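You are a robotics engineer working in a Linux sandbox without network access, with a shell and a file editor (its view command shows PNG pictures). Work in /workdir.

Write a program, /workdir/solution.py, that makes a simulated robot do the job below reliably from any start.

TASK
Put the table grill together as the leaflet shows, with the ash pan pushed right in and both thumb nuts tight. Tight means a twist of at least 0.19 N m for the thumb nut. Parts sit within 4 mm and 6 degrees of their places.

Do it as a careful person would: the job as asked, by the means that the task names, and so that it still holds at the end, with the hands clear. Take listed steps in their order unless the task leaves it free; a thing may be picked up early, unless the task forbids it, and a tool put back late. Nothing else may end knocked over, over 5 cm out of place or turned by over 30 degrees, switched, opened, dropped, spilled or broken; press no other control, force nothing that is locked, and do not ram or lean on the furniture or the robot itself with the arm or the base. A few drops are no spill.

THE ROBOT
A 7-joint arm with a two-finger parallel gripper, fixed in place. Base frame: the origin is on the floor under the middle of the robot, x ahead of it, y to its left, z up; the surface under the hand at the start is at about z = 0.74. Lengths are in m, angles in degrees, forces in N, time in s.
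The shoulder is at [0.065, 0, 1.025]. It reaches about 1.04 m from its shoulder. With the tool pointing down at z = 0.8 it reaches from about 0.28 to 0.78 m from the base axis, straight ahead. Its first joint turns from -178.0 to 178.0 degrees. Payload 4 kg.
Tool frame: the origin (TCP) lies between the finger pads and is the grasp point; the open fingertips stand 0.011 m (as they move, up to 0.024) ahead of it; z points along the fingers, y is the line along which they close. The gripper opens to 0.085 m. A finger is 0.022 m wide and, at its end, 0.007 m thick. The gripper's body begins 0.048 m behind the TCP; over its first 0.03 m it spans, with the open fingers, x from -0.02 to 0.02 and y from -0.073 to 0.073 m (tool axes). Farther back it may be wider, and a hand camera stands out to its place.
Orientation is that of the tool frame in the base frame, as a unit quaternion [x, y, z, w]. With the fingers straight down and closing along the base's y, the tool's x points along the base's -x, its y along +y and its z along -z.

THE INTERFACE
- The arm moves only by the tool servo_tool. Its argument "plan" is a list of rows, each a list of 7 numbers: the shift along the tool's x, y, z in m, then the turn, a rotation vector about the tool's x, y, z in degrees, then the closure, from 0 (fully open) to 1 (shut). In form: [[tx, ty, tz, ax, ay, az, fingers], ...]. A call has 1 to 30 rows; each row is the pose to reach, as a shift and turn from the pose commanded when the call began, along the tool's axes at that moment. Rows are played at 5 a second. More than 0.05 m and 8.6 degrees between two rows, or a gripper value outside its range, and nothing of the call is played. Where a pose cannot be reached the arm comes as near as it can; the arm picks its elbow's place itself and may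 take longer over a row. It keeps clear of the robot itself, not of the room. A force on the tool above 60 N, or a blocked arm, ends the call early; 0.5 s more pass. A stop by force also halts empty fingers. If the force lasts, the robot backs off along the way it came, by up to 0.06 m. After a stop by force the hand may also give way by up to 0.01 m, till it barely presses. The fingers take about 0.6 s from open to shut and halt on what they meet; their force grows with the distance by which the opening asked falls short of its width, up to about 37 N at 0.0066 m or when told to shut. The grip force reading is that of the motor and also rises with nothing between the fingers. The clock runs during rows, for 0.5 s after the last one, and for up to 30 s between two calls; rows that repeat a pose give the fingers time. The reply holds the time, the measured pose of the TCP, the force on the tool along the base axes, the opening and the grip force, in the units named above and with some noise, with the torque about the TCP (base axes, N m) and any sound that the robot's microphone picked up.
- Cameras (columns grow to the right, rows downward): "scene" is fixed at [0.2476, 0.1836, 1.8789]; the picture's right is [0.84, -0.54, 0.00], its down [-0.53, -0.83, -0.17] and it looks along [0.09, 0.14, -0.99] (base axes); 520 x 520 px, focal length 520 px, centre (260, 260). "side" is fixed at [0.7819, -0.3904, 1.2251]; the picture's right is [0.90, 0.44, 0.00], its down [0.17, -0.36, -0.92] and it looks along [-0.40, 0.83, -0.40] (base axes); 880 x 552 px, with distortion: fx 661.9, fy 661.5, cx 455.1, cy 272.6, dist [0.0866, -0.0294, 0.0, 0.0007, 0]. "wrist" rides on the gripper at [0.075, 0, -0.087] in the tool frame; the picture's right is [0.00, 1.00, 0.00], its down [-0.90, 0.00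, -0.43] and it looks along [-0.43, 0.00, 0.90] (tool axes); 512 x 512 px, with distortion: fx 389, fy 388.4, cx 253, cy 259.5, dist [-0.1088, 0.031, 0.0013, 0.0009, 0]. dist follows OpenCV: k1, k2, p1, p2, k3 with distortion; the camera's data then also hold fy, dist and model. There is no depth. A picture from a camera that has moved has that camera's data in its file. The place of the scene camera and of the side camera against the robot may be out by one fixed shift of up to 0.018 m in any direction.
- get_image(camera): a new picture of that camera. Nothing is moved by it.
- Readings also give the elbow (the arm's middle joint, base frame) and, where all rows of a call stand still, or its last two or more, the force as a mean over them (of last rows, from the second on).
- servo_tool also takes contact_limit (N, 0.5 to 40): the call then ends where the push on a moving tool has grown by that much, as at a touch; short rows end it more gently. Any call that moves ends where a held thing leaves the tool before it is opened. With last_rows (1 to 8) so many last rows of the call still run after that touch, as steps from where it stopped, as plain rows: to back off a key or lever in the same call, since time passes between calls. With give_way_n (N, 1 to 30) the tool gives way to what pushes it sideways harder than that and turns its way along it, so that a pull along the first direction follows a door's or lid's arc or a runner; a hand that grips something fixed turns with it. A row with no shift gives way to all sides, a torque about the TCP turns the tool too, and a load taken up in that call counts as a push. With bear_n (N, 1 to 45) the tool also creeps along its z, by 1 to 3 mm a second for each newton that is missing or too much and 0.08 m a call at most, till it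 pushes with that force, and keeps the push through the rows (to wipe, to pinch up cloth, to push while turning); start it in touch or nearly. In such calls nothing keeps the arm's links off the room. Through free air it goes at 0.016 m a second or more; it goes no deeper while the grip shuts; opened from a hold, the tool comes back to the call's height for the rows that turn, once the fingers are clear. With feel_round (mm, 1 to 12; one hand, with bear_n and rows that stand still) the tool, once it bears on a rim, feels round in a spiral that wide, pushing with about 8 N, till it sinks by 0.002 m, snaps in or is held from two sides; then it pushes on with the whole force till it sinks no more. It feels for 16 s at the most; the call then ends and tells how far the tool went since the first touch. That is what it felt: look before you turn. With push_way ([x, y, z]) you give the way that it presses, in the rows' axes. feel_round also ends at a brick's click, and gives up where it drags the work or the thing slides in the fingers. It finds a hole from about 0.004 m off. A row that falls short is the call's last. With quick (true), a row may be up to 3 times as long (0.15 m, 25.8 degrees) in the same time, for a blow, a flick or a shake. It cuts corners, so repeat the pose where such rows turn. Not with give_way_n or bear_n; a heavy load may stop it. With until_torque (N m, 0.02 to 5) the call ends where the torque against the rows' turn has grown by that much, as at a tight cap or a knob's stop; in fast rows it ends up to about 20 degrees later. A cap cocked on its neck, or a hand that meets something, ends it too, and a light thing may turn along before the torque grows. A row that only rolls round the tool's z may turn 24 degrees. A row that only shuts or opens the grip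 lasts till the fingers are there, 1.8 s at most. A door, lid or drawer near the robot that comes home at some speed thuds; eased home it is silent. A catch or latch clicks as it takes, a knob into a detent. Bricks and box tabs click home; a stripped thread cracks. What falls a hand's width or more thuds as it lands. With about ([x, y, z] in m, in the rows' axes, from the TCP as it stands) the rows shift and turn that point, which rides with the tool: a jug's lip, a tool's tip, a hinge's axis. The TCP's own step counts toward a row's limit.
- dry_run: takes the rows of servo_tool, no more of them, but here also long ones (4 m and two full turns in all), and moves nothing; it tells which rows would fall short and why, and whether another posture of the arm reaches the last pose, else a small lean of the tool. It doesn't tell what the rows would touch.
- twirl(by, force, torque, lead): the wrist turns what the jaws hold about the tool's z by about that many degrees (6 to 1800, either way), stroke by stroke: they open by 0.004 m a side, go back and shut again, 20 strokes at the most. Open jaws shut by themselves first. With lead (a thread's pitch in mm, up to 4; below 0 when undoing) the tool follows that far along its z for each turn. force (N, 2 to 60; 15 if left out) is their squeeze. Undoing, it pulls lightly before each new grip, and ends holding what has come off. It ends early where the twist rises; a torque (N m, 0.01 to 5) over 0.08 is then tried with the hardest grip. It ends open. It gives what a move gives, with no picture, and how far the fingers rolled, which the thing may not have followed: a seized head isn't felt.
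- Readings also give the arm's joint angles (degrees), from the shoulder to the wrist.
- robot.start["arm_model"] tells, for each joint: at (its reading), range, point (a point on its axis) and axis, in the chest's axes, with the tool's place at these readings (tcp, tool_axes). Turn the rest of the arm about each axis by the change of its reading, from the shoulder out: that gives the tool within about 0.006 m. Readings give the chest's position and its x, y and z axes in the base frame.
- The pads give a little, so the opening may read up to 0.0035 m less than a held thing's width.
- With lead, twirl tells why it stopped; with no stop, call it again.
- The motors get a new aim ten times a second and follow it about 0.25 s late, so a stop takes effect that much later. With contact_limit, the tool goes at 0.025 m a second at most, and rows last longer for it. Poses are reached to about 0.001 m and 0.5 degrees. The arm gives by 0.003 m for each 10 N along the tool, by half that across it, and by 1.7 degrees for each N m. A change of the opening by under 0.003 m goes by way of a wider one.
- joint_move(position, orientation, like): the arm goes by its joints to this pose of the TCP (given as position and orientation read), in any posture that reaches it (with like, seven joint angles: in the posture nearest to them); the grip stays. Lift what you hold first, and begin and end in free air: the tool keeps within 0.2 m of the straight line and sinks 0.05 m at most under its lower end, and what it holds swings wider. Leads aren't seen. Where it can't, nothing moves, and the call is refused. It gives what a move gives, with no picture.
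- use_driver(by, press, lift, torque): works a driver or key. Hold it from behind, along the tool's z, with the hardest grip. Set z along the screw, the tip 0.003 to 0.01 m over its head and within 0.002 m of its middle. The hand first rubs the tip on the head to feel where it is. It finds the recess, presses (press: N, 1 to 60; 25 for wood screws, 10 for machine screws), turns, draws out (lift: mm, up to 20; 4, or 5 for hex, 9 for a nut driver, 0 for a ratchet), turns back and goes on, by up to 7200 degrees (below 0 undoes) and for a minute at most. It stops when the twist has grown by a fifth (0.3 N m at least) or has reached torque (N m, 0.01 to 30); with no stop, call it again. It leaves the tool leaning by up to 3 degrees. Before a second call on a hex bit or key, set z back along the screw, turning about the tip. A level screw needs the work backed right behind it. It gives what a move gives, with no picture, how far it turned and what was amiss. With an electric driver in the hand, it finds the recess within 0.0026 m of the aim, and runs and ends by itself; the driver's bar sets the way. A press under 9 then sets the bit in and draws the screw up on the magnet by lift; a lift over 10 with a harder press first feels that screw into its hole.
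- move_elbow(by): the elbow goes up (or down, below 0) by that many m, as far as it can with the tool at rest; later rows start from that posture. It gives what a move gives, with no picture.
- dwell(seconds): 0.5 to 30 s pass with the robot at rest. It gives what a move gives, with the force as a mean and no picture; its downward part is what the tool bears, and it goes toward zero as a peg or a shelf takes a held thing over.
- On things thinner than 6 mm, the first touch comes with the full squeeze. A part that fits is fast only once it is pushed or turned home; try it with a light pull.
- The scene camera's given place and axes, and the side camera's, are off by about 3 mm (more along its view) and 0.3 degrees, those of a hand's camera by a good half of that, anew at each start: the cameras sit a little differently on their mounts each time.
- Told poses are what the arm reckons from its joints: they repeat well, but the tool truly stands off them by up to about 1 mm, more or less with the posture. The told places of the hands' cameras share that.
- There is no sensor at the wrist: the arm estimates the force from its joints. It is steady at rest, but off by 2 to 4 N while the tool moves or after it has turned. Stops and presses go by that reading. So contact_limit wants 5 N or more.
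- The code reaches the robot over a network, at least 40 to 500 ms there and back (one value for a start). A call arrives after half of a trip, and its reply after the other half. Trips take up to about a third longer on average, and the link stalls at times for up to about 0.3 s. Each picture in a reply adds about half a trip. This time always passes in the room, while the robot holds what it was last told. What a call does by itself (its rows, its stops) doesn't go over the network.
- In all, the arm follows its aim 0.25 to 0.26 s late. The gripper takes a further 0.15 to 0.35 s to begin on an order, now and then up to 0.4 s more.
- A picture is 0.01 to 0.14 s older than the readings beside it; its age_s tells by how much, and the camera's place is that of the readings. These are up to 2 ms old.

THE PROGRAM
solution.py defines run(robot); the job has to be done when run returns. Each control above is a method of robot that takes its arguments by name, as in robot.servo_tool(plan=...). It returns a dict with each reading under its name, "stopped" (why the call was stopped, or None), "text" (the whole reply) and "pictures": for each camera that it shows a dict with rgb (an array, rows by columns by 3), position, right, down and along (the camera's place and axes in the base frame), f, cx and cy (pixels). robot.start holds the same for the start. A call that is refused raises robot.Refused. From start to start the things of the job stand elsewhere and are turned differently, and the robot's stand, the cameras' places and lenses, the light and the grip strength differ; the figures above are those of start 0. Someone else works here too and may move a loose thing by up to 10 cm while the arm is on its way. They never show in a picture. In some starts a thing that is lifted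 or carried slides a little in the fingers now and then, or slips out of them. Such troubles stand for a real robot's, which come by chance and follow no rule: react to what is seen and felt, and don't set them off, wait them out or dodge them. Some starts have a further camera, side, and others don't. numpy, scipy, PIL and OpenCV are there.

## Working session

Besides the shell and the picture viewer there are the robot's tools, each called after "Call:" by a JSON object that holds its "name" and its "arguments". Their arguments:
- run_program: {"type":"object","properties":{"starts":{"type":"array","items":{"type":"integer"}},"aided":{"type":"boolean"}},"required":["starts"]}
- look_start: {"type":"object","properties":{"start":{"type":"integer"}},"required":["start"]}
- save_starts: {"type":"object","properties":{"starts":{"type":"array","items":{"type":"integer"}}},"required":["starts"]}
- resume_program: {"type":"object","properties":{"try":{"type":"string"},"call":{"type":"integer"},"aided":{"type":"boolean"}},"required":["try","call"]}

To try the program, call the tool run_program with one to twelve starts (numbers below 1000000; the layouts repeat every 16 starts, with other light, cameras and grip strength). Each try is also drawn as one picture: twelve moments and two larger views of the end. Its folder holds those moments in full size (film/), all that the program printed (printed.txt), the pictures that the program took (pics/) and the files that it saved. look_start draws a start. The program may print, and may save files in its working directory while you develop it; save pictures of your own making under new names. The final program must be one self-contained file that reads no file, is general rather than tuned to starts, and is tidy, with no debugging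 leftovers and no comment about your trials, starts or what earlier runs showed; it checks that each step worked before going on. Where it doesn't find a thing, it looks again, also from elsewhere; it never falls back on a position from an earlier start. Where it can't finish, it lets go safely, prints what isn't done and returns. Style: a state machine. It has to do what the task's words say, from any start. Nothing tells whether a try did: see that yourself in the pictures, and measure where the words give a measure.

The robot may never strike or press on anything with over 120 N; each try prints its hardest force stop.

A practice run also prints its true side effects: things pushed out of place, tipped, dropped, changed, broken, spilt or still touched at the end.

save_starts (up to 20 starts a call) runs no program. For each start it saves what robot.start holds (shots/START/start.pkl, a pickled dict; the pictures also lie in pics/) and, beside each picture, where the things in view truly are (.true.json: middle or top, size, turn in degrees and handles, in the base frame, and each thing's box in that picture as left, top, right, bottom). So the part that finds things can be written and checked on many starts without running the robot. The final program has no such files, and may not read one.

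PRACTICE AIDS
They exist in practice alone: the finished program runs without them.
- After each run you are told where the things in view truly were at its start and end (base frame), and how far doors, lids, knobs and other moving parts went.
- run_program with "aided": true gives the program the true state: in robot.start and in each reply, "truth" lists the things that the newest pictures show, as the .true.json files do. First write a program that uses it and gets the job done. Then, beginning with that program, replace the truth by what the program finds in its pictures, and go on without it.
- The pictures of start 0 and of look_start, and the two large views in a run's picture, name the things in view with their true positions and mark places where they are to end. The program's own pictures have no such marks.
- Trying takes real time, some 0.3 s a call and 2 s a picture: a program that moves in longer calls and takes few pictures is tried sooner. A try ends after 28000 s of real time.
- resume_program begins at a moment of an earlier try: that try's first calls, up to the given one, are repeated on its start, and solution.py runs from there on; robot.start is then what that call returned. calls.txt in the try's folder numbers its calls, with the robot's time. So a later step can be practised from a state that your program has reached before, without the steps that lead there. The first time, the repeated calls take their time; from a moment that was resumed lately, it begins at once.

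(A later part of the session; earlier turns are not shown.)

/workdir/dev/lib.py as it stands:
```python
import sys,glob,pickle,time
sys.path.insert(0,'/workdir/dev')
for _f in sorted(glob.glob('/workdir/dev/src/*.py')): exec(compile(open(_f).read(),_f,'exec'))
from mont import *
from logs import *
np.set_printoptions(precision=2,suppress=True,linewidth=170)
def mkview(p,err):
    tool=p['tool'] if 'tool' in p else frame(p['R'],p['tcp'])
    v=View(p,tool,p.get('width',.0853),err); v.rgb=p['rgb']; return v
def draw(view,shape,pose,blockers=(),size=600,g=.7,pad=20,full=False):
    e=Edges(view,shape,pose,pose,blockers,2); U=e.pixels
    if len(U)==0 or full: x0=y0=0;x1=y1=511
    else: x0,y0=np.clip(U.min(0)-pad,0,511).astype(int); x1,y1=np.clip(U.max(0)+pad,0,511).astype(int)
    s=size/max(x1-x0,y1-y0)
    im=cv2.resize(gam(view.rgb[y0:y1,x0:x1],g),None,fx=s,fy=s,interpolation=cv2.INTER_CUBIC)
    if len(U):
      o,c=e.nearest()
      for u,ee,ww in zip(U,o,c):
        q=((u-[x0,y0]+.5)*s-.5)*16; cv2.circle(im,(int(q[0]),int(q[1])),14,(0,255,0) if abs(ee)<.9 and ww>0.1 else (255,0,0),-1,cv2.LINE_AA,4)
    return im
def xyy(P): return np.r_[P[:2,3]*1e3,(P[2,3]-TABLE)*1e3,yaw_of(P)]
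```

```bash
cd /workdir/dev; cat src/d_arm.py src/e_parts.py
```

```text
# ---------------------------------------------------------------------- the arm

SHOULDER = np.array([0.065, 0.0, 1.025])
UPPER_ARM, FOREARM, HAND = 0.4208, 0.3143, 0.3095
FULL_OPENING = 0.0853
LONGEST_REACH = 0.722


def wrist_of(pose):
    """The wrist's centre, counted from the shoulder."""
    return pose[..., :3, 3] - HAND * pose[..., :3, 2] - SHOULDER


def bearing(point):
    return np.degrees(np.arctan2(point[1] - SHOULDER[1], point[0] - SHOULDER[0]))


def radius(point):
    return norm(point[:2] - SHOULDER[:2])


def posture(pose):
    """Reach, wrist bend and wrist roll (degrees) of tool poses, elbow upright."""
    wrist = wrist_of(pose)
    reach = norm(wrist, axis=-1)
    line = unit(wrist)
    rise = unit(np.array([0, 0, 1.0]) - line * line[..., 2:])
    foot = (UPPER_ARM ** 2 - FOREARM ** 2 + reach ** 2) / (2 * reach)
    height = np.sqrt(np.maximum(UPPER_ARM ** 2 - foot ** 2, 0))
    forearm = unit(wrist - line * foot[..., None] - rise * height[..., None])
    bend = np.arccos(np.clip((forearm * pose[..., :3, 2]).sum(-1), -1, 1))
    roll = np.arctan2((forearm * pose[..., :3, 1]).sum(-1),
                      (forearm * pose[..., :3, 0]).sum(-1))
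    return reach, np.degrees(bend), np.degrees(roll)


def strain(pose):
    """0 for poses that the arm takes with ease, 1 at the end of its range."""
    reach, bend, roll = posture(pose)
    return np.maximum.reduce([(reach - 0.66) / (LONGEST_REACH - 0.66), (0.36 - reach) / 0.08,
                              (bend - 100) / 12, (30 - bend) / 18,
                              (np.abs(roll) - 140) / 28, np.zeros_like(reach)])


def yaw_and_lean(pose):
    """Splits the tool's orientation into a turn about the vertical and a lean."""
    axis = np.cross([0, 0, -1.0], pose[:3, 2])
    lean = unit(axis) * np.arctan2(norm(axis), -pose[2, 2])
    return yaw_of(frame(Rotation.from_rotvec(-lean).as_matrix()) @ pose), lean


def within_reach(pose):
    """The pose, drawn towards the shoulder if the arm is too short for it."""
    wrist = wrist_of(pose)
    room = np.sqrt(max(LONGEST_REACH ** 2 - wrist[2] ** 2, 0))
    excess = max(norm(wrist[:2]) - room, 0)
    return shift(*(-excess * unit(wrist[:2]))) @ pose


def straight(start, goal):
    return [between(start, goal, share) for share in np.linspace(0, 1, 9)]


def swing(start, goal, roll, widest):
    """A way round the shoulder that does not wind the wrist past its stop."""
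    ends = []
    for pose in (start, goal):
        yaw, lean = yaw_and_lean(pose)
        place = pose[:3, 3]
        wrist = bearing(wrist_of(pose) + SHOULDER)
        ends.append(np.r_[bearing(place), radius(place), place[2], wrist + wrap(yaw - wrist), lean])
    ends[0][3] += 360 * round((roll - ends[0][3] + ends[0][0]) / 360)
    way = []
    for share in np.linspace(0, 1, 25):
        angle, out, height, yaw, *lean = ends[0] + share * (ends[1] - ends[0])
        out -= max(out - widest, 0) * min(1, 4 * share, 4 * (1 - share))
        place = np.r_[SHOULDER[:2] + out * heading(angle)[:2], height]
        pose = frame(Rotation.from_rotvec(lean).as_matrix(), place) @ pointing_down(yaw)
        way.append(within_reach(pose))
    return way


def paced(way, step, angle):
    """Rows along a way, at most step and angle apart, eased at both ends."""
    gaps = np.array([apart(a, b) for a, b in zip(way, way[1:])])
    marks = np.r_[0, np.cumsum(np.maximum(gaps[:, 0] / step, gaps[:, 1] / angle) + 1e-9)]
    for count in itertools.count(1):
        pace = np.minimum(1, 0.4 * np.minimum(np.arange(count) + 1, count - np.arange(count)))
        if pace.sum() >= marks[-1]:
            break
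    places = np.interp(np.cumsum(pace) / pace.sum() * marks[-1], marks, np.arange(len(way)))
    return [between(way[k], way[k + 1], place - k)
            for place, k in zip(places, np.minimum(places.astype(int), len(way) - 2))]


class Arm:
    """Moves the tool in base coordinates and keeps the latest readings."""

    def __init__(self, robot):
        self.robot = robot
        self.closure = 0.0
        self.note(robot.start)

    def note(self, reply):
        self.pose = frame(Rotation.from_quat(reply["orientation"]).as_matrix(), reply["position"])
        self.width = reply["width"]
        self.force = np.array(reply["wrist_force"])
        self.roll = reply["joint angles"][6]
        self.stopped = reply["stopped"]
        return reply

    def row(self, pose):
        step = untwist(inv(self.pose) @ pose)
        return [float(value) for value in (*step[:3], *np.degrees(step[3:]), self.closure)]

    def play(self, poses, **options):
        """Runs through the poses; tells whether it got to the end."""
        for first in range(0, len(poses), 30):
            plan = [self.row(pose) for pose in poses[first:first + 30]]
            self.note(self.robot.servo_tool(plan=plan, **options))
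            if self.stopped:
                return False
        return True

    def follow(self, legs, step=0.04, angle=7.5):
        rows = [pose for way in legs for pose in paced(way, step, angle)]
        if not self.play(rows + rows[-1:]):
            raise Trouble(f"the arm was stopped: {self.stopped}")

    def go(self, goal, step=0.03, angle=6.0):
        self.follow([straight(self.pose, goal)], step, angle)

    def settle(self, goal, tolerance=0.5 * MM):
        """Takes out what is left between the tool and a pose in free air."""
        for _ in range(3):
            distance, angle = apart(self.pose, goal)
            if distance < tolerance and angle < 0.35:
                return
            self.go(goal, 0.015, 3.0)
        if apart(self.pose, goal)[0] > 4 * MM:
            raise Trouble("the arm does not reach its pose")

    def feel(self, goal, limit=6.0, step=2.5 * MM):
        """Moves slowly until a touch; tells whether the way was free."""
        distance, angle = apart(self.pose, goal)
        count = int(np.ceil(max(distance / step, angle / 2, 1)))
        rows = [between(self.pose, goal, k / count) for k in range(1, count + 1)]
        return self.play(rows, contact_limit=limit)

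    def open_to(self, width):
        self.closure = float(np.clip(1 - width / FULL_OPENING, 0, 1))
        self.play([self.pose])

    def rest(self):
        """The mean force on the tool at rest."""
        self.note(self.robot.dwell(seconds=0.5))
        return self.force
# -------------------------------------------------------------------- the parts

class Grip:
    """A way to hold a part: the tool's pose in the part's frame, and how good it is."""

    def __init__(self, tip, yaw, lean, width, play, cost):
        self.width, self.opening = width * MM, min(width + play, 85) * MM
        self.tip = fingertip(self.width)
        lift = 0.008 * abs(np.sin(np.radians(lean)))
        self.pose = (shift(*np.array(tip) * MM) @ shift(z=lift) @ pointing_down(yaw)
                     @ turn("y", lean) @ shift(z=-self.tip))
        self.lean, self.cost = lean, cost

    def rolled(self, degrees):
        """The tool's pose, rolled about the fingertips; the part follows as they shut."""
        return self.pose @ shift(z=self.tip) @ turn("x", degrees) @ shift(z=-self.tip)


def grips(tips, yaws, width, play=16, cost=0.0, leans=(0, 12, -12, 24, -24, 36, -36), best=0):
    """Grips with the fingertips at places in mm, the camera's side turned by the yaws."""
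    return [Grip(tip, yaw, lean, width, play, cost + abs(lean - best) / 16)
            for tip in tips for yaw in yaws for lean in leans]


def seat(x, y, z, yaw=0):
    return shift(x * MM, y * MM, z * MM) @ turn("z", yaw)


class Kind:
    """A kind of part: its shape, its seats in the fire box, and its grips.

    `turns` is the turn after which it looks the same, `entry` the way (in the
    box's frame) from its seat to where it is lined up, `short` how far above its
    seat the fingers must let go.
    """

    def __init__(self, name, shape, turns, seats=(), entry=(0, 0, 0), short=0, fitting=(), fetching=(), rolls=(0,)):
        self.name, self.shape, self.turns, self.seats = name, shape, turns, seats
        self.entry, self.short = np.array(entry) * MM, short * MM
        self.fitting, self.grips, self.rolls = list(fitting), [*fitting, *fetching], rolls


BOX = Kind("fire box", FIRE_BOX, 360, fetching=[
    *grips([(0, -57.5, 74)], (0, 180), 5, play=24, leans=(0,)),
    *grips([(0, 62, 74)], (0, 180), 14, play=22, leans=(0,), cost=0.3)])
ASH_PAN = Kind(
    "ash pan", PAN, 360, [seat(0, -18, 22)], entry=(0, -124, 3),
    fitting=[*grips([(0, -58.5, 3.5)], [-90], 28, leans=(-12, -18, -24), best=-24),
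             *grips([(0, -58.5, 3.5)], [90], 28, leans=(14, 24, 34), best=24, cost=0.6)],
    fetching=[*grips([(0, -61, 4)], (90, -90), 28, leans=(0,), cost=1),
              *grips([(0, 68.5, 4)], (0, 180), 3, play=22, cost=2.5, leans=(0, 20, -20)),
              *grips([(63, 0, 4), (-63, 0, 4)], (90, -90), 3, play=22, cost=2.5, leans=(0, 20, -20))])
FIRE_BRICK = Kind(
    "fire brick", BRICK, 180, [seat(87, 0, 50), seat(-87, 0, 50)], entry=(0, 0, 65), short=23,
    fitting=grips([(0, 0, 34)], (90, -90), 14, leans=(0,)),
    fetching=grips([(0, y, 26) for y in (0, 20, -20)], (90, -90), 14, play=22, cost=1),
    rolls=(0, 8, -8, 16, -16))
COAL_GRATE = Kind(
    "coal grate", GRATE, 180, [seat(0, 0, 50)], entry=(0, 0, 66),
    fitting=grips([(0, 0, 10)], (90, -90), 8, leans=(0, 12, -12)),
    fetching=[*grips([(0, 0, 10)], (90, -90), 8, leans=(24, -24, 36, -36)),
              *grips([(0, 0, 10)], (0, 180), 40, cost=1)])
GRILL_HANDLE = Kind(
    "handle", HANDLE, 360, [seat(145, 0, 105), seat(-145, 0, 105, 180)], entry=(0, 0, 27),
    fitting=[*grips([(32, 0, 5.5)], [180], 70, leans=(0, 12, -12)),
             *grips([(32.2, 0, 6.5)], (90, -90), 21.5, cost=1.2, leans=(0, 12, -12))],
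    fetching=[*grips([(32, 0, 5.5)], (0, 180), 70, cost=1), *grips([(32.2, 0, 6.5)], (90, -90), 21.5, cost=1)])
THUMB_NUT = Kind(
    "thumb nut", NUT, 30, [seat(132, 0, 109), seat(-132, 0, 109)], entry=(0, 0, 28),
    fitting=grips([(0, 0, 7)], [0], 26, leans=(0,)),
    fetching=grips([(0, 0, 3)], [0], 26, leans=(12, -12, 24, -24, 36, -36, 48)))
WIND_SHIELD = Kind(
    "wind shield", SHIELD, 360, [seat(0, 46.9, 75)], entry=(0, 0, 42),
    fitting=[*grips([(25, 16.1, 65)], [0], 3, play=24, leans=(0, 12, -12)),
             *grips([(-25, 16.1, 65)], [180], 3, play=24, leans=(0, 12, -12))],
    fetching=grips([(x, 16.1, 65) for x in (0, 30, -30)], (0, 180), 3, play=30, cost=1),
    rolls=(0, 8, -8, 16, -16, 22, -22))
COOKING_GRID = Kind(
    "cooking grid", GRID, 180, [seat(0, 0, 96)], entry=(0, 0, 22),
    fitting=[*grips([(0, -36.2, 8)], (0, 180), 4, leans=(0, 12, -12)),
             *grips([(0, -36.2, 8)], (90, -90), 40, cost=0.8, leans=(0, 12, -12))],
    fetching=grips([(0, -36.2, 8)], (90, -90), 40, cost=1))
LETTING_GO = 7 * MM
STEPS = [ASH_PAN, FIRE_BRICK, COAL_GRATE, GRILL_HANDLE, THUMB_NUT, WIND_SHIELD, COOKING_GRID]

LEAFLET = Kind("leaflet", Shape([block("paper", 210, (0, 300), (-3, 0))], spacing=12), 360)
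LEAFLET_LEAN = turn("x", 62)


def leaflet_stencil():
    """The lower rows of the leaflet: ruled lines, dark drawings and blank paper."""
    def row(height, spans, weight):
        points = [(u * MM, height * MM, 0) for span in spans for u in np.arange(*span, 8)]
        return grouped(moved(LEAFLET_LEAN, points), np.tile(weight, (len(points), 1)), 40)

    level, upright = (-0.3, 0, 0, 0), (0.3, 0, 0, 0)
    return [*row(8, [(-200, 200)], level), *row(97, [(-200, 200)], level),
            *row(48, [(-130, -68), (60, 145)], (0, 0, 0.5, 0)),
            *row(48, [(-200, -150), (-45, 10), (190, 205)], (0, 0, -0.5, -0.2)),
            *row(48, [(65, 140)], upright), *row(48, [(23, 24), (178, 179), (-58, -57)], (0, 0, 0, 0.3))]


class Thing:
    """One thing on the table; `seated` once it is in its place in the box."""

    def __init__(self, kind, pose):
        self.kind, self.shape, self.pose = kind, kind.shape, pose
        self.seated = False

    def twins(self, pose=None):
        """Its pose, and those in which it looks the same."""
        pose = self.pose if pose is None else pose
        return [pose @ turn("z", yaw) for yaw in range(0, 360, self.kind.turns)]

    def footprint(self, pose=None, below=0.099):
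        """Points round the outline, seen from above, of what lies below a height."""
        corners = moved(self.pose if pose is None else pose, self.shape.corners.reshape(-1, 3))
        return outline_of(corners[corners[:, 2] < corners[:, 2].min() + below, :2])

    def height(self):
        return moved(self.pose, self.shape.corners)[..., 2].max() - TABLE


def outline_of(points):
    hull = cv2.convexHull(points.astype(np.float32))[:, 0]
    return np.vstack([np.linspace(a, b, int(norm(b - a) / 0.02) + 1, endpoint=False)
                      for a, b in zip(hull, np.roll(hull, -1, 0))])


def depth_inside(outline, points):
    """How far points lie inside a convex outline; below zero outside it."""
    sides = unit(np.roll(outline, -1, 0) - outline)
    inward = sides[:, ::-1] * [-1, 1]
    return (points @ inward.T - (inward * outline).sum(1)).min(-1)


def placed(things):
    return [(thing.shape, thing.pose) for thing in things]


def gap(first, first_pose, second, second_pose, far=0.03):
    """About how far apart two shapes are, up to `far`; below zero if they overlap."""
    nearest = far
    for shape, other, relative in ((first, second, inv(first_pose) @ second_pose),
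                                   (second, first, inv(second_pose) @ first_pose)):
        points = moved(relative, other.points)
        corners = shape.corners.reshape(-1, 3)
        points = points[((points > corners.min(0) - far) & (points < corners.max(0) + far)).all(1)]
        if len(points):
            nearest = min(nearest, shape.distance(points).min())
    return nearest


LEAST_MERIT = 0.68
LEAST_QUALITY = 0.3


def find(kind, chart, others, count=1, tipped=(0, 0), near=None):
    """Fits of a kind of part to a chart, clear of other things, as (merit, match), best first.

    `near` is a pose that it is thought to have, and how far from it to look.
    """
    taken = [other.footprint(below=1 if other.kind is LEAFLET else 0.099) for other in others]
    allowed = np.all([depth_inside(outline, chart.cells) < 0 for outline in taken], axis=0)
    if near:
        allowed = allowed & (norm(chart.cells - near[0][:2, 3], axis=2) < near[1])
    turns = 360 if any(tipped) else kind.turns
    found = []
    for score, level in chart.search(stencil_of(kind.shape, tipped), count + 5, turns, allowed):
        guess = level @ resting(kind.shape, tipped)
        outline = Thing(kind, guess).footprint()
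        if score < 0.25 or any(depth_inside(other, outline).max() > 0.006 for other in taken):
            continue
        shown = [view.sees(guess, kind.shape.points, placed(others)).mean() for view in chart.views]
        order = np.argsort([-share / norm(view.camera[:3, 3] - guess[:3, 3]) ** 2
                            for share, view in zip(shown, chart.views)])
        match = Match(kind.shape, guess, [chart.views[k] for k in order[:3]], spread(4, 4, 0, 0, 0, 3),
                      level, placed(others))
        found.append(((match.quality + 0.5 * score) * min(1, 0.5 + max(shown)), match))
    kept = []
    for merit, match in sorted(found, key=lambda entry: -entry[0]):
        outline = Thing(kind, match.pose).footprint()
        if all(depth_inside(Thing(kind, other.pose).footprint(), np.vstack([outline, outline.mean(0)])).max() < 0.003
               for _, other in kept):
            kept.append((merit, match))
    return kept
```

```bash
cd /workdir/dev; cat src/f_plan.py
```

```text
# --------------------------------------------------------------------- planning

APPROACH = 0.085


def backed_off(tool, distance=APPROACH):
    return tool @ shift(z=-distance)


def effort(*poses):
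    """A price for the hardest of some tool poses; infinite out of reach."""
    worst = np.max([strain(pose) for pose in poses], axis=0)
    return np.where(worst < 0.95, 1.5 * worst ** 2, np.inf)


def hand_gap(tool, opening, shape, pose):
    return gap(hand_shape(round(opening / MM)), tool, shape, pose)


@functools.lru_cache(maxsize=None)
def seatings(kind, index):
    """The grips that fit into the box at a seat, each with the part's pose in the box."""
    earlier = [(FIRE_BOX, np.eye(4))] + [
        (other.shape, place) for other in STEPS[:STEPS.index(kind)] for place in other.seats]
    return [(grip, place) for grip in kind.fitting for place in Thing(kind, kind.seats[index]).twins()
            if all(hand_gap(raised(place, kind.short) @ grip.pose, grip.width + LETTING_GO, *other) > MM
                   for other in earlier)]


def rectangle_gap(points, half, front, back):
    """How far points (complex numbers) are outside a rectangle of the box's frame."""
    x, y = np.abs(points.real) - half, np.maximum(front - points.imag, points.imag - back)
    return np.hypot(np.maximum(x, 0), np.maximum(y, 0)) + np.minimum(np.maximum(x, y), 0)


def level_poses(places):
    """Poses on the table for an array of x, y and yaw."""
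    poses = np.tile(np.eye(4), (*places.shape[:-1], 1, 1))
    cos, sin = np.cos(np.radians(places[..., 2])), np.sin(np.radians(places[..., 2]))
    poses[..., 0, 0], poses[..., 0, 1], poses[..., 1, 0], poses[..., 1, 1] = cos, -sin, sin, cos
    poses[..., :2, 3], poses[..., 2, 3] = places[..., :2], TABLE
    return poses


def hindrance(ways, thing):
    """For ways of the box: whether a thing is in the way of it or of the pan, and how cramped it ends."""
    outline = thing.footprint(below=0.01 if thing.kind is LEAFLET else 1)
    outline = np.vstack([outline, thing.pose[:2, 3]]) @ [1, 1j]
    local = (outline - (ways[..., :2] @ [1, 1j])[..., None]) * np.exp(-1j * np.radians(ways[..., 2:]))
    body = rectangle_gap(local, 0.105, -0.06, 0.068).min(-1)
    blocked = body.min(-1) < np.minimum(0.014, body[..., 0] - 0.001)
    end = local[..., -1, :]
    if thing.kind is not ASH_PAN and thing.height() > 0.019:
        length = 0.37 if thing.height() > 0.035 else 0.25
        blocked |= np.minimum(rectangle_gap(end, 0.075, -0.2, 0), rectangle_gap(end, 0.04, -length, 0)).min(-1) < 0.012
    room = np.minimum(rectangle_gap(end, 0.105, -0.06, 0.068), rectangle_gap(end, 0.19, -0.03, 0.03))
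    if thing.kind is LEAFLET:
        swept = rectangle_gap(local, 0.168, -0.018, 0.018).min((-1, -2))
        return blocked | (swept < 0.004) & (np.ptp(ways, axis=-2).max(-1) > 0), np.clip(1 - room.min(-1) / 0.06, 0, 1) * 3
    return blocked, np.clip(1 - room[..., -1] / 0.085, 0, 1) * 2


class Scene:
    """What is known to stand on the table, and what the hand can do among it."""

    def __init__(self):
        self.things = []
        self.box = self.table = self.box_way = None

    def others(self, thing):
        return [other for other in self.things if other is not thing]

    def loose(self, kind=None):
        return [thing for thing in self.things if thing.kind.seats and not thing.seated and kind in (None, thing.kind)]

    def clear(self, shape, pose, ignored=None, extra=0.0):
        """Whether a shape at this pose keeps its distance from the table and from things."""
        if moved(pose, shape.points)[:, 2].min() < TABLE + MM + extra:
            return False
        return all(gap(shape, pose, thing.shape, thing.pose) > extra + (
            0.012 if thing.kind is LEAFLET else MM if thing.seated else 0.004) for thing in self.others(ignored))

    def hand_clear(self, tool, opening, ignored=None, extra=0.0):
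        return self.clear(hand_shape(round(opening / MM)), tool, ignored, extra)

    def can_pick(self, thing, grip, tool):
        return (all(self.hand_clear(backed_off(tool, back), grip.opening, thing) and
                    hand_gap(backed_off(tool, back), grip.opening, thing.shape, thing.pose) > MM
                    for back in (0, 0.025, 0.055, APPROACH))
                and self.hand_clear(tool, grip.width, thing))

    def pickups(self, thing, choice, pose=None):
        """Ways to take a thing that are in reach, as (cost, grip, its pose, roll), cheapest first."""
        ways = [(grip, twin, roll) for grip in choice for twin in thing.twins(pose) for roll in thing.kind.rolls]
        tools = np.array([twin @ grip.rolled(roll) for grip, twin, roll in ways]).reshape(-1, 4, 4)
        costs = effort(tools, backed_off(tools, 0.03)) + np.abs(posture(tools)[2]) / 400
        options = [(cost + way[0].cost + abs(way[2]) / 7, *way) for cost, way in zip(costs, ways) if cost < np.inf]
        return sorted(options, key=lambda option: option[0])

    def pickup(self, thing, choice, surcharge=None):
        """The cheapest way to take a thing with the hand clear of the rest, or None."""
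        options = [(cost + (surcharge[grip] if surcharge else 0), grip, twin, roll)
                   for cost, grip, twin, roll in self.pickups(thing, choice)]
        for cost, grip, twin, roll in sorted(options, key=lambda option: option[0]):
            if self.can_pick(thing, grip, twin @ grip.rolled(roll)):
                return cost, grip, twin, roll
        return None

    def seating_cost(self, thing, place, held, opening):
        """The price of putting a part, held like this, at a pose in the box; infinite if it can't be done."""
        kind = thing.kind
        tools = [self.box.pose @ shift(*offset) @ place @ inv(held) for offset in (kind.short * UP, kind.entry)]
        if not all(self.hand_clear(tool, opening, thing, -0.5 * MM) for tool in tools):
            return np.inf
        return float(effort(*tools)) + abs(posture(tools[0])[2]) / (60 if kind is THUMB_NUT else 400)

    def usable_grips(self, thing, index):
        """The grips with which a part can be seated, with their prices."""
        prices = {}
        for grip, place in seatings(thing.kind, index):
            cost = self.seating_cost(thing, place, inv(grip.pose), grip.width + LETTING_GO)
            if cost < prices.get(grip, np.inf):
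                prices[grip] = cost
        return prices

    def free_spot(self, thing, held, opening, wanted):
        """A pose on the table where the held part can be set down and taken up with a wanted grip."""
        near = thing.pose[:2, 3]
        low, high = self.table.min(0), self.table.max(0)
        places = np.array(list(itertools.product(*(np.arange(a, b, 0.025) for a, b in zip(low, high)), range(0, 360, 20))))
        places = places[depth_inside(self.table, places[:, :2]) > 0.015]
        poses = level_poses(places)
        tools = poses @ inv(held)
        costs = effort(tools, raised(tools, 0.05)) + 4 * norm(places[:, :2] - near, axis=1)
        costs += np.min([effort(poses @ turn("z", yaw) @ grip.pose) + grip.cost
                         for grip in wanted for yaw in range(0, 360, max(thing.kind.turns, 180))], axis=0)
        outline = thing.footprint(np.eye(4))
        outlines = outline @ poses[:, :2, :2].transpose(0, 2, 1) + places[:, None, :2]
        costs[depth_inside(self.table, outlines).min(1) < 0] = np.inf
        for other in self.others(thing):
            inside = -depth_inside(other.footprint(below=1), outlines).max(1)
            around = other.footprint(below=1).mean(0) - places[:, :2]
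            covered = depth_inside(outline, np.einsum("nji,nj->ni", poses[:, :2, :2], around)) > 0
            room = 0.06 if other.kind in (BOX, LEAFLET) else 0.04
            costs += np.where((inside < 0.015) | covered, np.inf, 30 * np.maximum(room - inside, 0))
        for k in np.argsort(costs)[:600]:
            there = Thing(thing.kind, poses[k])
            if costs[k] == np.inf or (self.box_way is not None and hindrance(self.box_way, there)[0]):
                continue
            if self.hand_clear(tools[k], opening, thing) and any(
                    self.can_take_at(thing, there.pose, grip, twin) for _, grip, twin, roll in
                    self.pickups(thing, wanted, there.pose)[:6] if not roll):
                return there.pose
        return None

    def can_take_at(self, thing, pose, grip, twin):
        before, thing.pose = thing.pose, pose
        possible = self.can_pick(thing, grip, twin @ grip.pose)
        thing.pose = before
        return possible

    def box_plans(self):
        """Ways to slide the box to where all can be fitted, as (cost, way, grip, things in the way), best first."""
        start = np.r_[self.box.pose[:2, 3], yaw_of(self.box.pose)]
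        shifts = np.arange(-6, 7) * 0.03
        moves = np.array(list(itertools.product(shifts, shifts, np.arange(-15, 16) * 10.0)))
        poses = level_poses(start + moves)
        feet = poses[:, :2, :2] @ [[0.09, 0.09, -0.09, -0.09], [0.05, -0.05, 0.05, -0.05]] + poses[:, :2, 3:]
        kept = (depth_inside(self.table, feet.transpose(0, 2, 1)).min(1) > 0.005) | ~moves.any(1)
        moves, poses = moves[kept], poses[kept]
        costs = 2.0 * moves.any(1) + 10 * norm(moves[:, :2], axis=1) + np.abs(moves[:, 2]) / 90
        for kind in STEPS:
            for index in range(len(kind.seats)):
                costs += np.min([effort(poses @ place @ grip.pose, poses @ shift(*kind.entry) @ place @ grip.pose)
                                 + grip.cost for grip, place in seatings(kind, index)], axis=0)
                kept = costs < np.inf
                moves, poses, costs = moves[kept], poses[kept], costs[kept]
        share = np.linspace(0, 1, 17)
        early, late = np.minimum(2 * share, 1), np.maximum(2 * share - 1, 0)
        orders = np.array([[share, share, share], [early, early, late], [late, late, early]]).transpose(0, 2, 1)
        ways = (start + moves[:, None, None] * orders).reshape(-1, len(share), 3)
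        costs = (costs[:, None] + [0, 0.2, 0.2]).ravel()
        blockers = {}
        for thing in self.others(self.box):
            blockers[thing], cramped = hindrance(ways, thing)
            costs += cramped + np.where(blockers[thing], np.inf if thing.kind is LEAFLET else 3.0, 0)
        for k in np.argsort(costs)[:np.isfinite(costs).sum()]:
            in_the_way = [thing for thing, blocked in blockers.items() if blocked[k]]
            grip = self.box_grip(ways[k]) if np.ptp(ways[k], axis=0).any() else None
            if grip or not np.ptp(ways[k], axis=0).any():
                yield costs[k], ways[k], grip, in_the_way

    def box_plan(self):
        """Of the best few plans, the one that leaves the fewest parts out of the hand's reach."""
        rated = []
        for cost, way, grip, in_the_way in itertools.islice(self.box_plans(), 0, 60, 3):
            after, pose = Scene(), level_poses(way)[-1]
            after.things = [Thing(BOX, pose), *(thing for thing in self.things if thing.kind is LEAFLET)]
            shut_in = []
            for kind in STEPS:
                shut_in += [thing for thing in self.loose(kind) if thing not in in_the_way
                            and grip and not after.pickup(thing, kind.grips)]
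                after.things += [Thing(kind, pose @ place) for place in kind.seats]
            rated.append((cost + 3 * len(shut_in), way, grip, in_the_way + shut_in))
            if not shut_in:
                break
        if not rated:
            raise Trouble("there is no place for the fire box")
        return min(rated, key=lambda plan: plan[0])[1:]

    def box_grip(self, way):
        """The grip by which the box can be led along a way, or None."""
        options = []
        for grip in BOX.grips:
            tools = level_poses(way) @ grip.pose
            cost = effort(*tools, backed_off(tools[0], 0.04), backed_off(tools[-1], 0.04)) + grip.cost
            if cost < np.inf and np.abs(np.diff(posture(tools)[2])).max() < 90 and all(
                    self.hand_clear(tool, grip.opening, self.box) for tool in tools[::4]):
                options.append((cost, grip))
        return min(options, key=lambda option: option[0])[1] if options else None

    def route(self, start, roll, goal, opening, thing=None, held=None):
        """The lowest way from one tool pose to another that keeps hand and load clear, as legs."""
        def free(way, extra):
            return all(self.hand_clear(tool, opening, thing, extra) and
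                       (held is None or self.clear(thing.shape, tool @ held, thing, extra)) for tool in way)

        lowest = max(start[2, 3], goal[2, 3])
        for height, widest in itertools.product(np.arange(lowest, max(lowest, TABLE + 0.33) + 0.01, 0.03), (0.7, 0.55)):
            ends = [within_reach(raised(pose, height - pose[2, 3])) for pose in (start, goal)]
            way = swing(*ends, roll, widest)
            if free(way, 0.012):
                break
        legs = [straight(start, ends[0]), way, straight(ends[1], goal)]
        return [leg for leg in legs if len(leg) > 9 or apart(leg[0], leg[-1])[0] > 0.002]
```

```bash
cd /workdir/dev; cat src/g_job.py; cat x_debug.py dbg.py
```

```text
# ---------------------------------------------------------------------- the job

TIGHT = 0.28
THREAD = 1.0
MOST_TROUBLES = 8


class Job:
    """The state machine: every state is a method that returns the next state."""

    def __init__(self, robot):
        self.robot, self.arm, self.scene = robot, Arm(robot), Scene()
        self.mount_error = np.zeros(6)
        self.views = []
        self.tasks = [(kind, index) for kind in STEPS for index in range(len(kind.seats))]
        self.thing = self.grip = self.held = self.place = self.wanted = None
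        self.troubles = self.misses = self.drags = 0
        overview = robot.start["pictures"]["scene"]
        drop = (TABLE - overview["position"][2]) / overview["along"][2]
        self.middle = bearing(np.add(overview["position"], drop * np.array(overview["along"])))

    def run(self):
        state = self.survey
        while state:
            try:
                state = state()
            except (Trouble, self.robot.Refused) as trouble:
                print(f"{state.__name__}: {trouble}")
                self.troubles += 1
                state = self.recover if self.troubles <= MOST_TROUBLES else self.give_up

    # ---- seeing and going

    def look(self):
        picture = self.robot.get_image(camera="wrist")["pictures"]["wrist"]
        return View(picture, self.arm.pose, self.arm.width, self.mount_error)

    def travel(self, goal):
        carried = self.thing if self.held is not None else None
        legs = self.scene.route(self.arm.pose, self.arm.roll, goal, self.arm.width, carried, self.held)
        self.arm.follow(legs, *((0.04, 7.5) if carried is None else (0.03, 6.0)))

    def look_from(self, point, distance, roll):
        """A view of a point from above, the camera turned by roll against the arm's line."""
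        for lean in range(0, 50, 4):
            outward = turn("z", bearing(point))
            tool = shift(*point) @ outward @ turn("y", -lean) @ pointing_down(roll) @ shift(0.02, 0, -distance)
            if strain(tool) < 0.8:
                break
        self.travel(within_reach(tool))
        return self.look()

    def sweep(self, bearings, reach=0.54, lean=6):
        for angle in sorted(bearings, key=lambda a: a * np.sign(bearings.mean() - bearing(self.arm.pose[:3, 3]))):
            self.travel(shift(*(SHOULDER + reach * heading(angle))[:2], TABLE + 0.41)
                        @ turn("z", angle) @ turn("y", -lean) @ pointing_down(90))
            self.views.append(self.look())

    def whole_chart(self):
        corners = [view.tool[:2, 3] + 0.42 * heading(angle)[:2] for view in self.views for angle in range(0, 360, 90)]
        return Chart(self.views, np.min(corners, 0), np.max(corners, 0))

    def spot(self, thing, views, within=0.06):
        """Finds a thing that stands on the table near its known place; tells whether it is there."""
        chart = Chart(views, thing.pose[:2, 3] - within - 0.12, thing.pose[:2, 3] + within + 0.12)
        others = [other for other in self.scene.others(thing) if not (thing.kind is BOX and other.seated)]
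        found = find(thing.kind, chart, others, near=(thing.pose, within))
        if not found or found[0][0] < LEAST_MERIT:
            return False
        thing.pose = min(thing.twins(found[0][1].pose), key=lambda twin: apart(twin, thing.pose)[1])
        return True

    def measure_held(self, view, unsure):
        """Fits the part in the fingers; tells whether it is there."""
        pads = view.tool @ shift(z=self.grip.tip - 0.008)
        match = Match(self.thing.shape, view.tool @ self.held, [view], unsure, pads,
                      placed(other for other in self.scene.others(self.thing) if other.seated))
        if match.quality > LEAST_QUALITY:
            self.held = inv(view.tool) @ match.pose
            self.thing.pose = match.pose
        return match.quality > LEAST_QUALITY

    def move_box_to(self, pose):
        """Takes note of a new pose of the box, with all that is seated in it."""
        change = pose @ inv(self.scene.box.pose)
        for thing in self.scene.things:
            if thing.seated:
                thing.pose = change @ thing.pose

    # ---- states

    def survey(self):
        """Looks over the table until the fire box is found."""
        for offsets in (np.arange(-66, 61, 21), np.array([-110, -88, 82, 104])):
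            self.sweep(self.middle + offsets)
            found = find(BOX, self.whole_chart(), [])
            if found and found[0][0] > LEAST_MERIT:
                self.scene.box = Thing(BOX, found[0][1].pose)
                self.scene.box.seated = True
                self.scene.things = [self.scene.box]
                for score, level in self.whole_chart().search(leaflet_stencil(), 1):
                    if score > 0.7:
                        self.scene.things.append(Thing(LEAFLET, level @ LEAFLET_LEAN))
                return self.calibrate
        raise Trouble("the fire box is not in sight")

    def calibrate(self):
        """Views the box from four sides, to tell its front and to learn the camera's true mount."""
        box = self.scene.box
        top = moved(box.pose, 0.105 * UP)
        views = [self.look_from(top, distance, roll)
                 for distance, roll in ((0.15, 125), (0.09, 45), (0.15, -35), (0.09, -115))]
        views += [view for view in self.views if view.sees(box.pose, box.shape.points).mean() > 0.6]
        for _ in range(3):
            match = max((Match(box.shape, box.pose @ turn("z", yaw), views, spread(2, 2, 0, 0, 0, 1))
                         for yaw in (0, 180)), key=lambda fit: fit.quality)
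            match = Match(box.shape, match.pose, views, spread(1, 1, 0, 0, 0, 0.5),
                          mount_spread=spread(2, 2, 4, 0.2, 0.2, 0.2))
            box.pose = match.pose
        if match.quality < 0.45:
            raise Trouble("the fire box does not look as it should")
        self.views += views[:4]
        return self.take_stock

    def take_stock(self):
        """Finds all the parts, looking again from elsewhere for those that are missing."""
        scene, middle = self.scene, bearing(self.scene.box.pose[:3, 3])
        for offsets, reach, lean in ((), 0, 0), (np.arange(-60, 81, 20), 0.56, 16), (np.arange(-70, 91, 20), 0.42, 0):
            if len(offsets):
                self.sweep(middle + offsets, reach, lean)
            chart = self.whole_chart()
            missing = []
            for kind in (ASH_PAN, COAL_GRATE, GRILL_HANDLE, THUMB_NUT, FIRE_BRICK, WIND_SHIELD, COOKING_GRID):
                count = len(kind.seats) - sum(thing.kind is kind for thing in scene.things)
                found = [match for merit, match in find(kind, chart, scene.things, count)
                         if merit > LEAST_MERIT][:count] if count else []
                scene.things += [Thing(kind, match.pose) for match in found]
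                missing += [kind.name] * (count - len(found))
            if not missing:
                scene.table = outline_of(np.vstack([thing.footprint(below=0.01) for thing in scene.things]))
                return self.choose
        raise Trouble("not in sight: " + ", ".join(missing))

    def arrange(self):
        """Makes room for the box to stand where the arm can do every step."""
        self.scene.box_way, self.grip, in_the_way = self.scene.box_plan()
        for thing in in_the_way:
            if self.scene.pickup(thing, thing.kind.grips):
                self.thing, self.place, self.wanted = thing, None, thing.kind.fitting
                return self.fetch
        if in_the_way:
            raise Trouble(f"the {in_the_way[0].kind.name} is in the way and out of reach")
        return self.slide_box if self.grip else self.plan_step

    def slide_box(self):
        arm, box, grip, way = self.arm, self.scene.box, self.grip, self.scene.box_way
        self.thing, self.drags = box, self.drags + 1
        if self.drags > 6:
            raise Trouble("the fire box does not stay where it is put")
        arm.open_to(grip.opening)
        self.travel(within_reach(backed_off(box.pose @ grip.pose, 0.07)))
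        before = box.pose
        if not self.spot(box, [self.look()], 0.12):
            raise Trouble("the fire box is not where it was")
        if apart(before, box.pose)[0] > 0.006:
            return self.arrange
        self.close_on(box.pose @ grip.pose, grip)
        tools = level_poses(way) @ grip.pose
        start = arm.pose @ inv(tools[0])
        arm.follow([[arm.pose, *(raised(start @ tool, 0.003) for tool in tools)]], 0.008, 2.5)
        box.pose = arm.pose @ inv(grip.pose)
        box.pose = on_table(*box.pose[:2, 3], yaw_of(box.pose))
        arm.go(raised(arm.pose, -0.002))
        arm.open_to(grip.opening)
        arm.go(within_reach(raised(arm.pose, 0.1)))
        if not self.spot(box, [self.look()], 0.05):
            raise Trouble("the fire box is not where it was led")
        return self.arrange

    def choose(self):
        if not self.tasks:
            return self.finish
        return self.arrange if self.tasks[0][0] is ASH_PAN else self.plan_step

    def plan_step(self):
        """Picks the part for the next seat; one that can't go straight there is first laid nearer."""
        scene, (kind, index) = self.scene, self.tasks[0]
        parts = scene.loose(kind)
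        self.wanted = scene.usable_grips(parts[0], index)
        if not self.wanted:
            raise Trouble(f"the hand does not get to the seat of the {kind.name}")
        for choice, prices, self.place in ((self.wanted, self.wanted, index), (kind.grips, None, None)):
            options = [(pickup[0], part) for part in parts if (pickup := scene.pickup(part, choice, prices))]
            if options:
                self.thing = min(options, key=lambda option: option[0])[1]
                return self.fetch
        for other in sorted(scene.loose(), key=lambda other: apart(other.pose, parts[0].pose)[0])[1:4]:
            without = Scene()
            without.things = scene.others(other)
            if without.pickup(parts[0], kind.grips) and scene.pickup(other, other.kind.grips):
                self.thing, self.wanted = other, other.kind.fitting
                return self.fetch
        raise Trouble(f"the {kind.name} is out of reach")

    def pickup(self):
        if self.place is None:
            return self.scene.pickup(self.thing, self.thing.kind.grips)
        return self.scene.pickup(self.thing, self.wanted, self.wanted)

    def close_on(self, tool, grip):
        """Brings the open fingers round a thing and shuts them."""
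        arm = self.arm
        arm.go(within_reach(backed_off(tool, 0.05)))
        if not arm.feel(tool, 7.0, 0.004):
            raise Trouble("the fingers met something")
        arm.settle(tool, 0.8 * MM)
        arm.open_to(0)
        if not -0.004 < arm.width - grip.width < 0.004:
            raise Trouble("the fingers did not close on the part")

    def fetch(self):
        """Looks at the part from close by, takes it and lifts it."""
        arm, thing = self.arm, self.thing
        _, grip, twin, roll = self.pickup()
        arm.open_to(grip.opening)
        self.travel(within_reach(backed_off(twin @ grip.rolled(roll))))
        before = thing.pose
        if not self.spot(thing, [self.look()]):
            return self.seek
        tool = thing.pose @ inv(before) @ twin @ grip.rolled(roll)
        distance, angle = apart(before, thing.pose)
        if distance > 0.008 or angle > 8 or strain(tool) > 1:
            return self.choose
        self.grip = grip
        self.close_on(tool, grip)
        self.held = inv(grip.pose)
        lifted = within_reach(raised(arm.pose, 0.012))
        arm.follow([[arm.pose, lifted, within_reach(raised(lifted, 0.025))]], 0.012, 3.0)
        if not self.measure_held(self.look(), spread(2.5, 0.5, 2.5, 1 + abs(roll) / 8, 2.5, 1)):
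            raise Trouble(f"the {thing.kind.name} is not in the fingers")
        self.misses = 0
        return self.set_aside if self.place is None else self.line_up

    def set_aside(self):
        """Sets the held part down at a free spot."""
        arm, opening = self.arm, self.grip.opening
        spot = self.scene.free_spot(self.thing, self.held, opening, self.wanted)
        if spot is None:
            raise Trouble(f"there is no room for the {self.thing.kind.name}")
        self.travel(raised(spot @ inv(self.held), 0.03))
        if not self.measure_held(self.look(), spread(2, 0.4, 2, 0.7, 3, 0.7)):
            raise Trouble(f"the {self.thing.kind.name} is not in the fingers")
        tool = spot @ inv(self.held)
        arm.go(raised(tool, 0.012))
        self.lower(tool, -UP)
        self.thing.pose = spot
        self.let_go(opening)
        return self.choose

    def lower(self, tool, direction, limit=6.0):
        """Feels its way to a pose, and a little past it; gives how far it stayed short."""
        self.arm.feel(shift(*(0.0015 * direction)) @ tool, limit, 0.002)
        return (tool[:3, 3] - self.arm.pose[:3, 3]) @ direction

    def let_go(self, opening):
        arm = self.arm
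        self.held = None
        arm.open_to(opening)
        arm.go(within_reach(backed_off(arm.pose, 0.06)), 0.02)

    def seated_tool(self, offset):
        """The tool's pose with the held part at an offset (in the box's frame) from its seat."""
        return self.scene.box.pose @ shift(*offset) @ self.seat @ inv(self.held)

    def line_up(self):
        """Carries the part to its seat's entry, and measures it and the box in one picture."""
        arm, scene, thing, kind = self.arm, self.scene, self.thing, self.thing.kind
        opening = self.grip.width + LETTING_GO
        cost, self.seat = min(((scene.seating_cost(thing, place, self.held, opening), place)
                               for place in thing.twins(kind.seats[self.place])), key=lambda option: option[0])
        if cost == np.inf or self.misses > 3:
            self.troubles += 1
            return self.set_aside
        if not self.misses:
            self.travel(self.seated_tool(kind.entry))
        for _ in range(3):
            view = self.look()
            if not self.measure_held(view, spread(1.5, 0.3, 1.5, 0.5, 2, 0.5)):
                raise Trouble(f"the {kind.name} is not in the fingers")
            match = Match(FIRE_BOX, scene.box.pose, [view], spread(1.5, 1.5, 0.7, 0.05, 0.05, 0.3),
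                          blockers=placed([thing, *(other for other in scene.others(scene.box) if other.seated)]))
            if match.quality < 0.3:
                raise Trouble("the fire box is not where it was")
            self.move_box_to(match.pose)
            distance, angle = apart(arm.pose, self.seated_tool(kind.entry))
            arm.settle(self.seated_tool(kind.entry))
            if distance < 0.004 and angle < 2.5:
                break
        return {ASH_PAN: self.slide_in, THUMB_NUT: self.screw_on}.get(kind, self.lower_in)

    def back_out(self):
        """After a miss: back to the entry, to measure again."""
        self.misses += 1
        self.arm.go(self.seated_tool(self.thing.kind.entry), 0.01)
        return self.line_up

    def slide_in(self):
        """Slides the pan through the slot and pushes it right home."""
        inward = self.scene.box.pose[:3, 1]
        if not self.arm.feel(self.seated_tool((0, -0.012, 0.002)), 7.0, 0.004):
            return self.back_out
        self.arm.go(self.seated_tool((0, -0.012, 0.0005)))
        if self.lower(self.seated_tool((0, 0.002, 0.0005)), inward, 7.0) > 0.0045:
            return self.back_out
        return self.release

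    def lower_in(self):
        """Lowers the part into its seat, or as near to it as the fingers can go."""
        kind = self.thing.kind
        goal = self.seated_tool((kind.short + 0.0015 * bool(kind.short)) * UP)
        if self.lower(goal, -UP) > 0.002:
            return self.back_out
        return self.release

    def screw_on(self):
        """Sets the nut on its stud and turns it down until it is tight."""
        arm = self.arm
        short = self.lower(self.seated_tool((0, 0, 0)), -UP, 5.0)
        print("nut short", short)
        self.held = None
        for _ in range(8):
            reply = arm.note(self.robot.twirl(by=1800, force=15, torque=TIGHT, lead=THREAD))
            print(reply["text"], (arm.pose[2, 3] - TABLE))
            if arm.stopped:
                break
        self.held = inv(self.grip.pose)
        return self.release

    def release(self):
        self.thing.pose = self.scene.box.pose @ self.seat
        self.let_go(self.grip.width + LETTING_GO)
        return self.inspect

    def inspect(self):
        """Checks that the part sits in its seat."""
        thing, scene = self.thing, self.scene
        self.arm.open_to(FULL_OPENING)
        view = self.look()
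        match = Match(thing.shape, thing.pose, [view], spread(2, 2, 2, 2, 2, 2),
                      blockers=placed(other for other in scene.others(thing) if other.seated))
        print("inspect", thing.kind.name, match.quality, match.count, untwist(inv(thing.pose) @ match.pose) * [1e3, 1e3, 1e3, 57, 57, 57])
        thing.seated = True
        self.tasks.pop(0)
        self.troubles = 0
        return self.choose

    def seek(self):
        """Looks round for a part that is not where it was."""
        thing = self.thing
        self.arm.open_to(FULL_OPENING)
        point = np.r_[thing.pose[:2, 3], TABLE]
        views = []
        for distance, roll in ((0.27, 70), (0.27, -70)):
            views.append(self.look_from(point, distance, roll))
            if self.spot(thing, views, 0.16):
                return self.choose
        raise Trouble(f"the {thing.kind.name} is not in sight")

    def recover(self):
        arm = self.arm
        if self.scene.table is None:
            return self.give_up
        self.held = None
        arm.open_to(self.grip.opening if self.grip else FULL_OPENING)
        arm.go(within_reach(raised(arm.pose, 0.06)))
        return self.seek if self.thing else self.choose

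    def finish(self):
        self.travel(within_reach(raised(self.arm.pose, 0.1)))
        print("The grill is put together.")

    def give_up(self):
        print("Not done: " + ", ".join(kind.name for kind, _ in self.tasks))


def run(robot):
    Job(robot).run()
import pickle,time,traceback,sys
_LOG=open('trace.txt','w'); _D=dict(views=[],matches=[],t=0.0,truth=None,job=None,depth=0,state='')
def _w(*a): print('%6.1f'%_D['t'],*a,file=_LOG,flush=True)
_print=print
def print(*a,**k):
    if 'file' in k: return _print(*a,**k)
    _w('PRINT',*a); _print(*[str(x)[:150] for x in a],**k)
np.set_printoptions(precision=2,suppress=True,linewidth=200)
_SH={FIRE_BOX:'box',PAN:'pan',BRICK:'brick',GRATE:'grate',HANDLE:'handle',NUT:'nut',SHIELD:'shield',GRID:'grid'}
def _six(P): return untwist(P)*[1e3,1e3,1e3,57.3,57.3,57.3]
class _Robot:
    def __init__(s,r): s.r=r; s.start=r.start; s.Refused=r.Refused; s.n=0
    def __getattr__(s,name):
        def call(**k):
            rep=getattr(s.r,name)(**k); s.n+=1; _D['t']=rep.get('time_s',_D['t'])
            if rep.get('truth'): _D['truth']=rep['truth']
            if name!='get_image':
                kk={a:(len(b) if a=='plan' else b) for a,b in k.items()}
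                extra=[l for l in rep['text'].split('\n') if not any(l.startswith(x) for x in ('time_s','position','orientation','wrist_','width','gripper_force','joint angles','elbow','chest','truth'))]
                _w('  #%d'%s.n,name,kk,'p',np.array(rep['position'])*1e3,'F',np.array(rep['wrist_force']),'w%.1f'%(rep['width']*1e3),'q',np.array(rep['joint angles']).round().astype(int)[[2,3,5,6]],'|',rep['stopped'] or '',' '.join(extra)[:400])
            return rep
        return call
_vi=View.__init__
def _view(s,picture,tool,width,err):
    _vi(s,picture,tool,width,err); s.id=len(_D['views'])
    _D['views'].append(dict({k:v for k,v in picture.items() if k!='rgb'},png=cv2.imencode('.png',picture['rgb'])[1],tool=tool,width=width,state=_D['state'],t=_D['t'],truth=_D['truth'],err=err.copy())); _w('  view',s.id)
View.__init__=_view
_mi=Match.__init__
def _match(s,shape,guess,views,unsure,about=None,blockers=(),mount_spread=None):
    _mi(s,shape,guess,views,unsure,about,blockers,mount_spread)
    s.rec=dict(shape=_SH.get(shape),guess=guess,pose=s.pose,views=[v.id for v in views],unsure=unsure,about=about,blockers=[(_SH.get(a),b) for a,b in blockers if a in _SH],quality=s.quality,state=_D['state'],err=views[0].mount_error.copy())
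    if not _D['depth']: _note(s)
def _note(s,x=''):
    r=s.rec; _D['matches'].append(r); A=r['about'] if r['about'] is not None and not x else r['guess']
    _w('  match',len(_D['matches'])-1,r['shape'],'v',r['views'],'q%.2f n%d'%(s.quality,s.count),x,'d',_six(inv(A)@s.pose@inv(r['guess'])@A),'at',np.r_[s.pose[:3,3]*1e3,yaw_of(s.pose)])
Match.__init__=_match
_find=find
def find(*a,**k):
    _D['depth']+=1
    try: F=_find(*a,**k)
    finally: _D['depth']-=1
    for merit,m in F[:(a[3] if len(a)>3 else 1)+1]: _note(m,'merit %.2f'%merit)
    return F
def _wrap(name):
    f=getattr(Job,name)
    def g(self):
        _D['state']=name; _w('STATE',name,self.thing.kind.name if self.thing else '','place',self.place,'grip',(self.grip.lean,round(self.grip.width*1e3)) if self.grip else '')
        return f(self)
    g.__name__=name; setattr(Job,name,g)
import inspect as _ins
for _n,_f in list(vars(Job).items()):
    if callable(_f) and not _n.startswith('_') and _n not in ('run','look','whole_chart','pickup') and len(_ins.signature(_f).parameters)==1: _wrap(_n)
def run(robot):
    t=time.time(); job=Job(_Robot(robot)); _D['job']=job
    try: job.run()
    except Exception: _w(traceback.format_exc()); _print(traceback.format_exc()[-900:])
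    _w('END real %.0f cpu %.0f'%(time.time()-t,time.process_time()),'err',job.mount_error*[1e3,1e3,1e3,57.3,57.3,57.3])
    pickle.dump(dict(views=_D['views'],matches=_D['matches'],things=[(t.kind.name,t.pose,t.seated) for t in job.scene.things]),open('dbg.pkl','wb'))
from lib import *
SH={'box':FIRE_BOX,'pan':PAN,'brick':BRICK,'grate':GRATE,'handle':HANDLE,'nut':NUT,'shield':SHIELD,'grid':GRID}
def load(run):
    return pickle.load(open(glob.glob('/workdir/runs/%s*/dbg.pkl'%run)[-1],'rb'))
def view(D,i,err=None):
    p=dict(D['views'][i]); p['rgb']=cv2.imdecode(p['png'],1); return mkview(p,p['err'].copy() if err is None else err)
def show(D,k,full=True,size=620,pose=None):
    m=D['matches'][k]; v=view(D,m['views'][0],m['err'])
    return draw(v,SH[m['shape']],m['pose'] if pose is None else pose,[(SH[a],b) for a,b in m['blockers']],size=size,full=full)
if __name__=='__main__':
    ims=[];lab=[]
    for a in sys.argv[1:]:
        if '_' in a: D=load(a); continue
        lab.append(a)
        ims.append(cv2.resize(gam(view(D,int(a[1:])).rgb,.7),(620,620),interpolation=cv2.INTER_CUBIC) if a[0]=='v' else show(D,int(a[1:]),False) if a[0]=='z' else show(D,int(a)))
    mont(ims,'/tmp/m0.png',3 if len(ims)!=4 else 2,labels=lab,scale=1 if len(ims)<7 else .8)
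```

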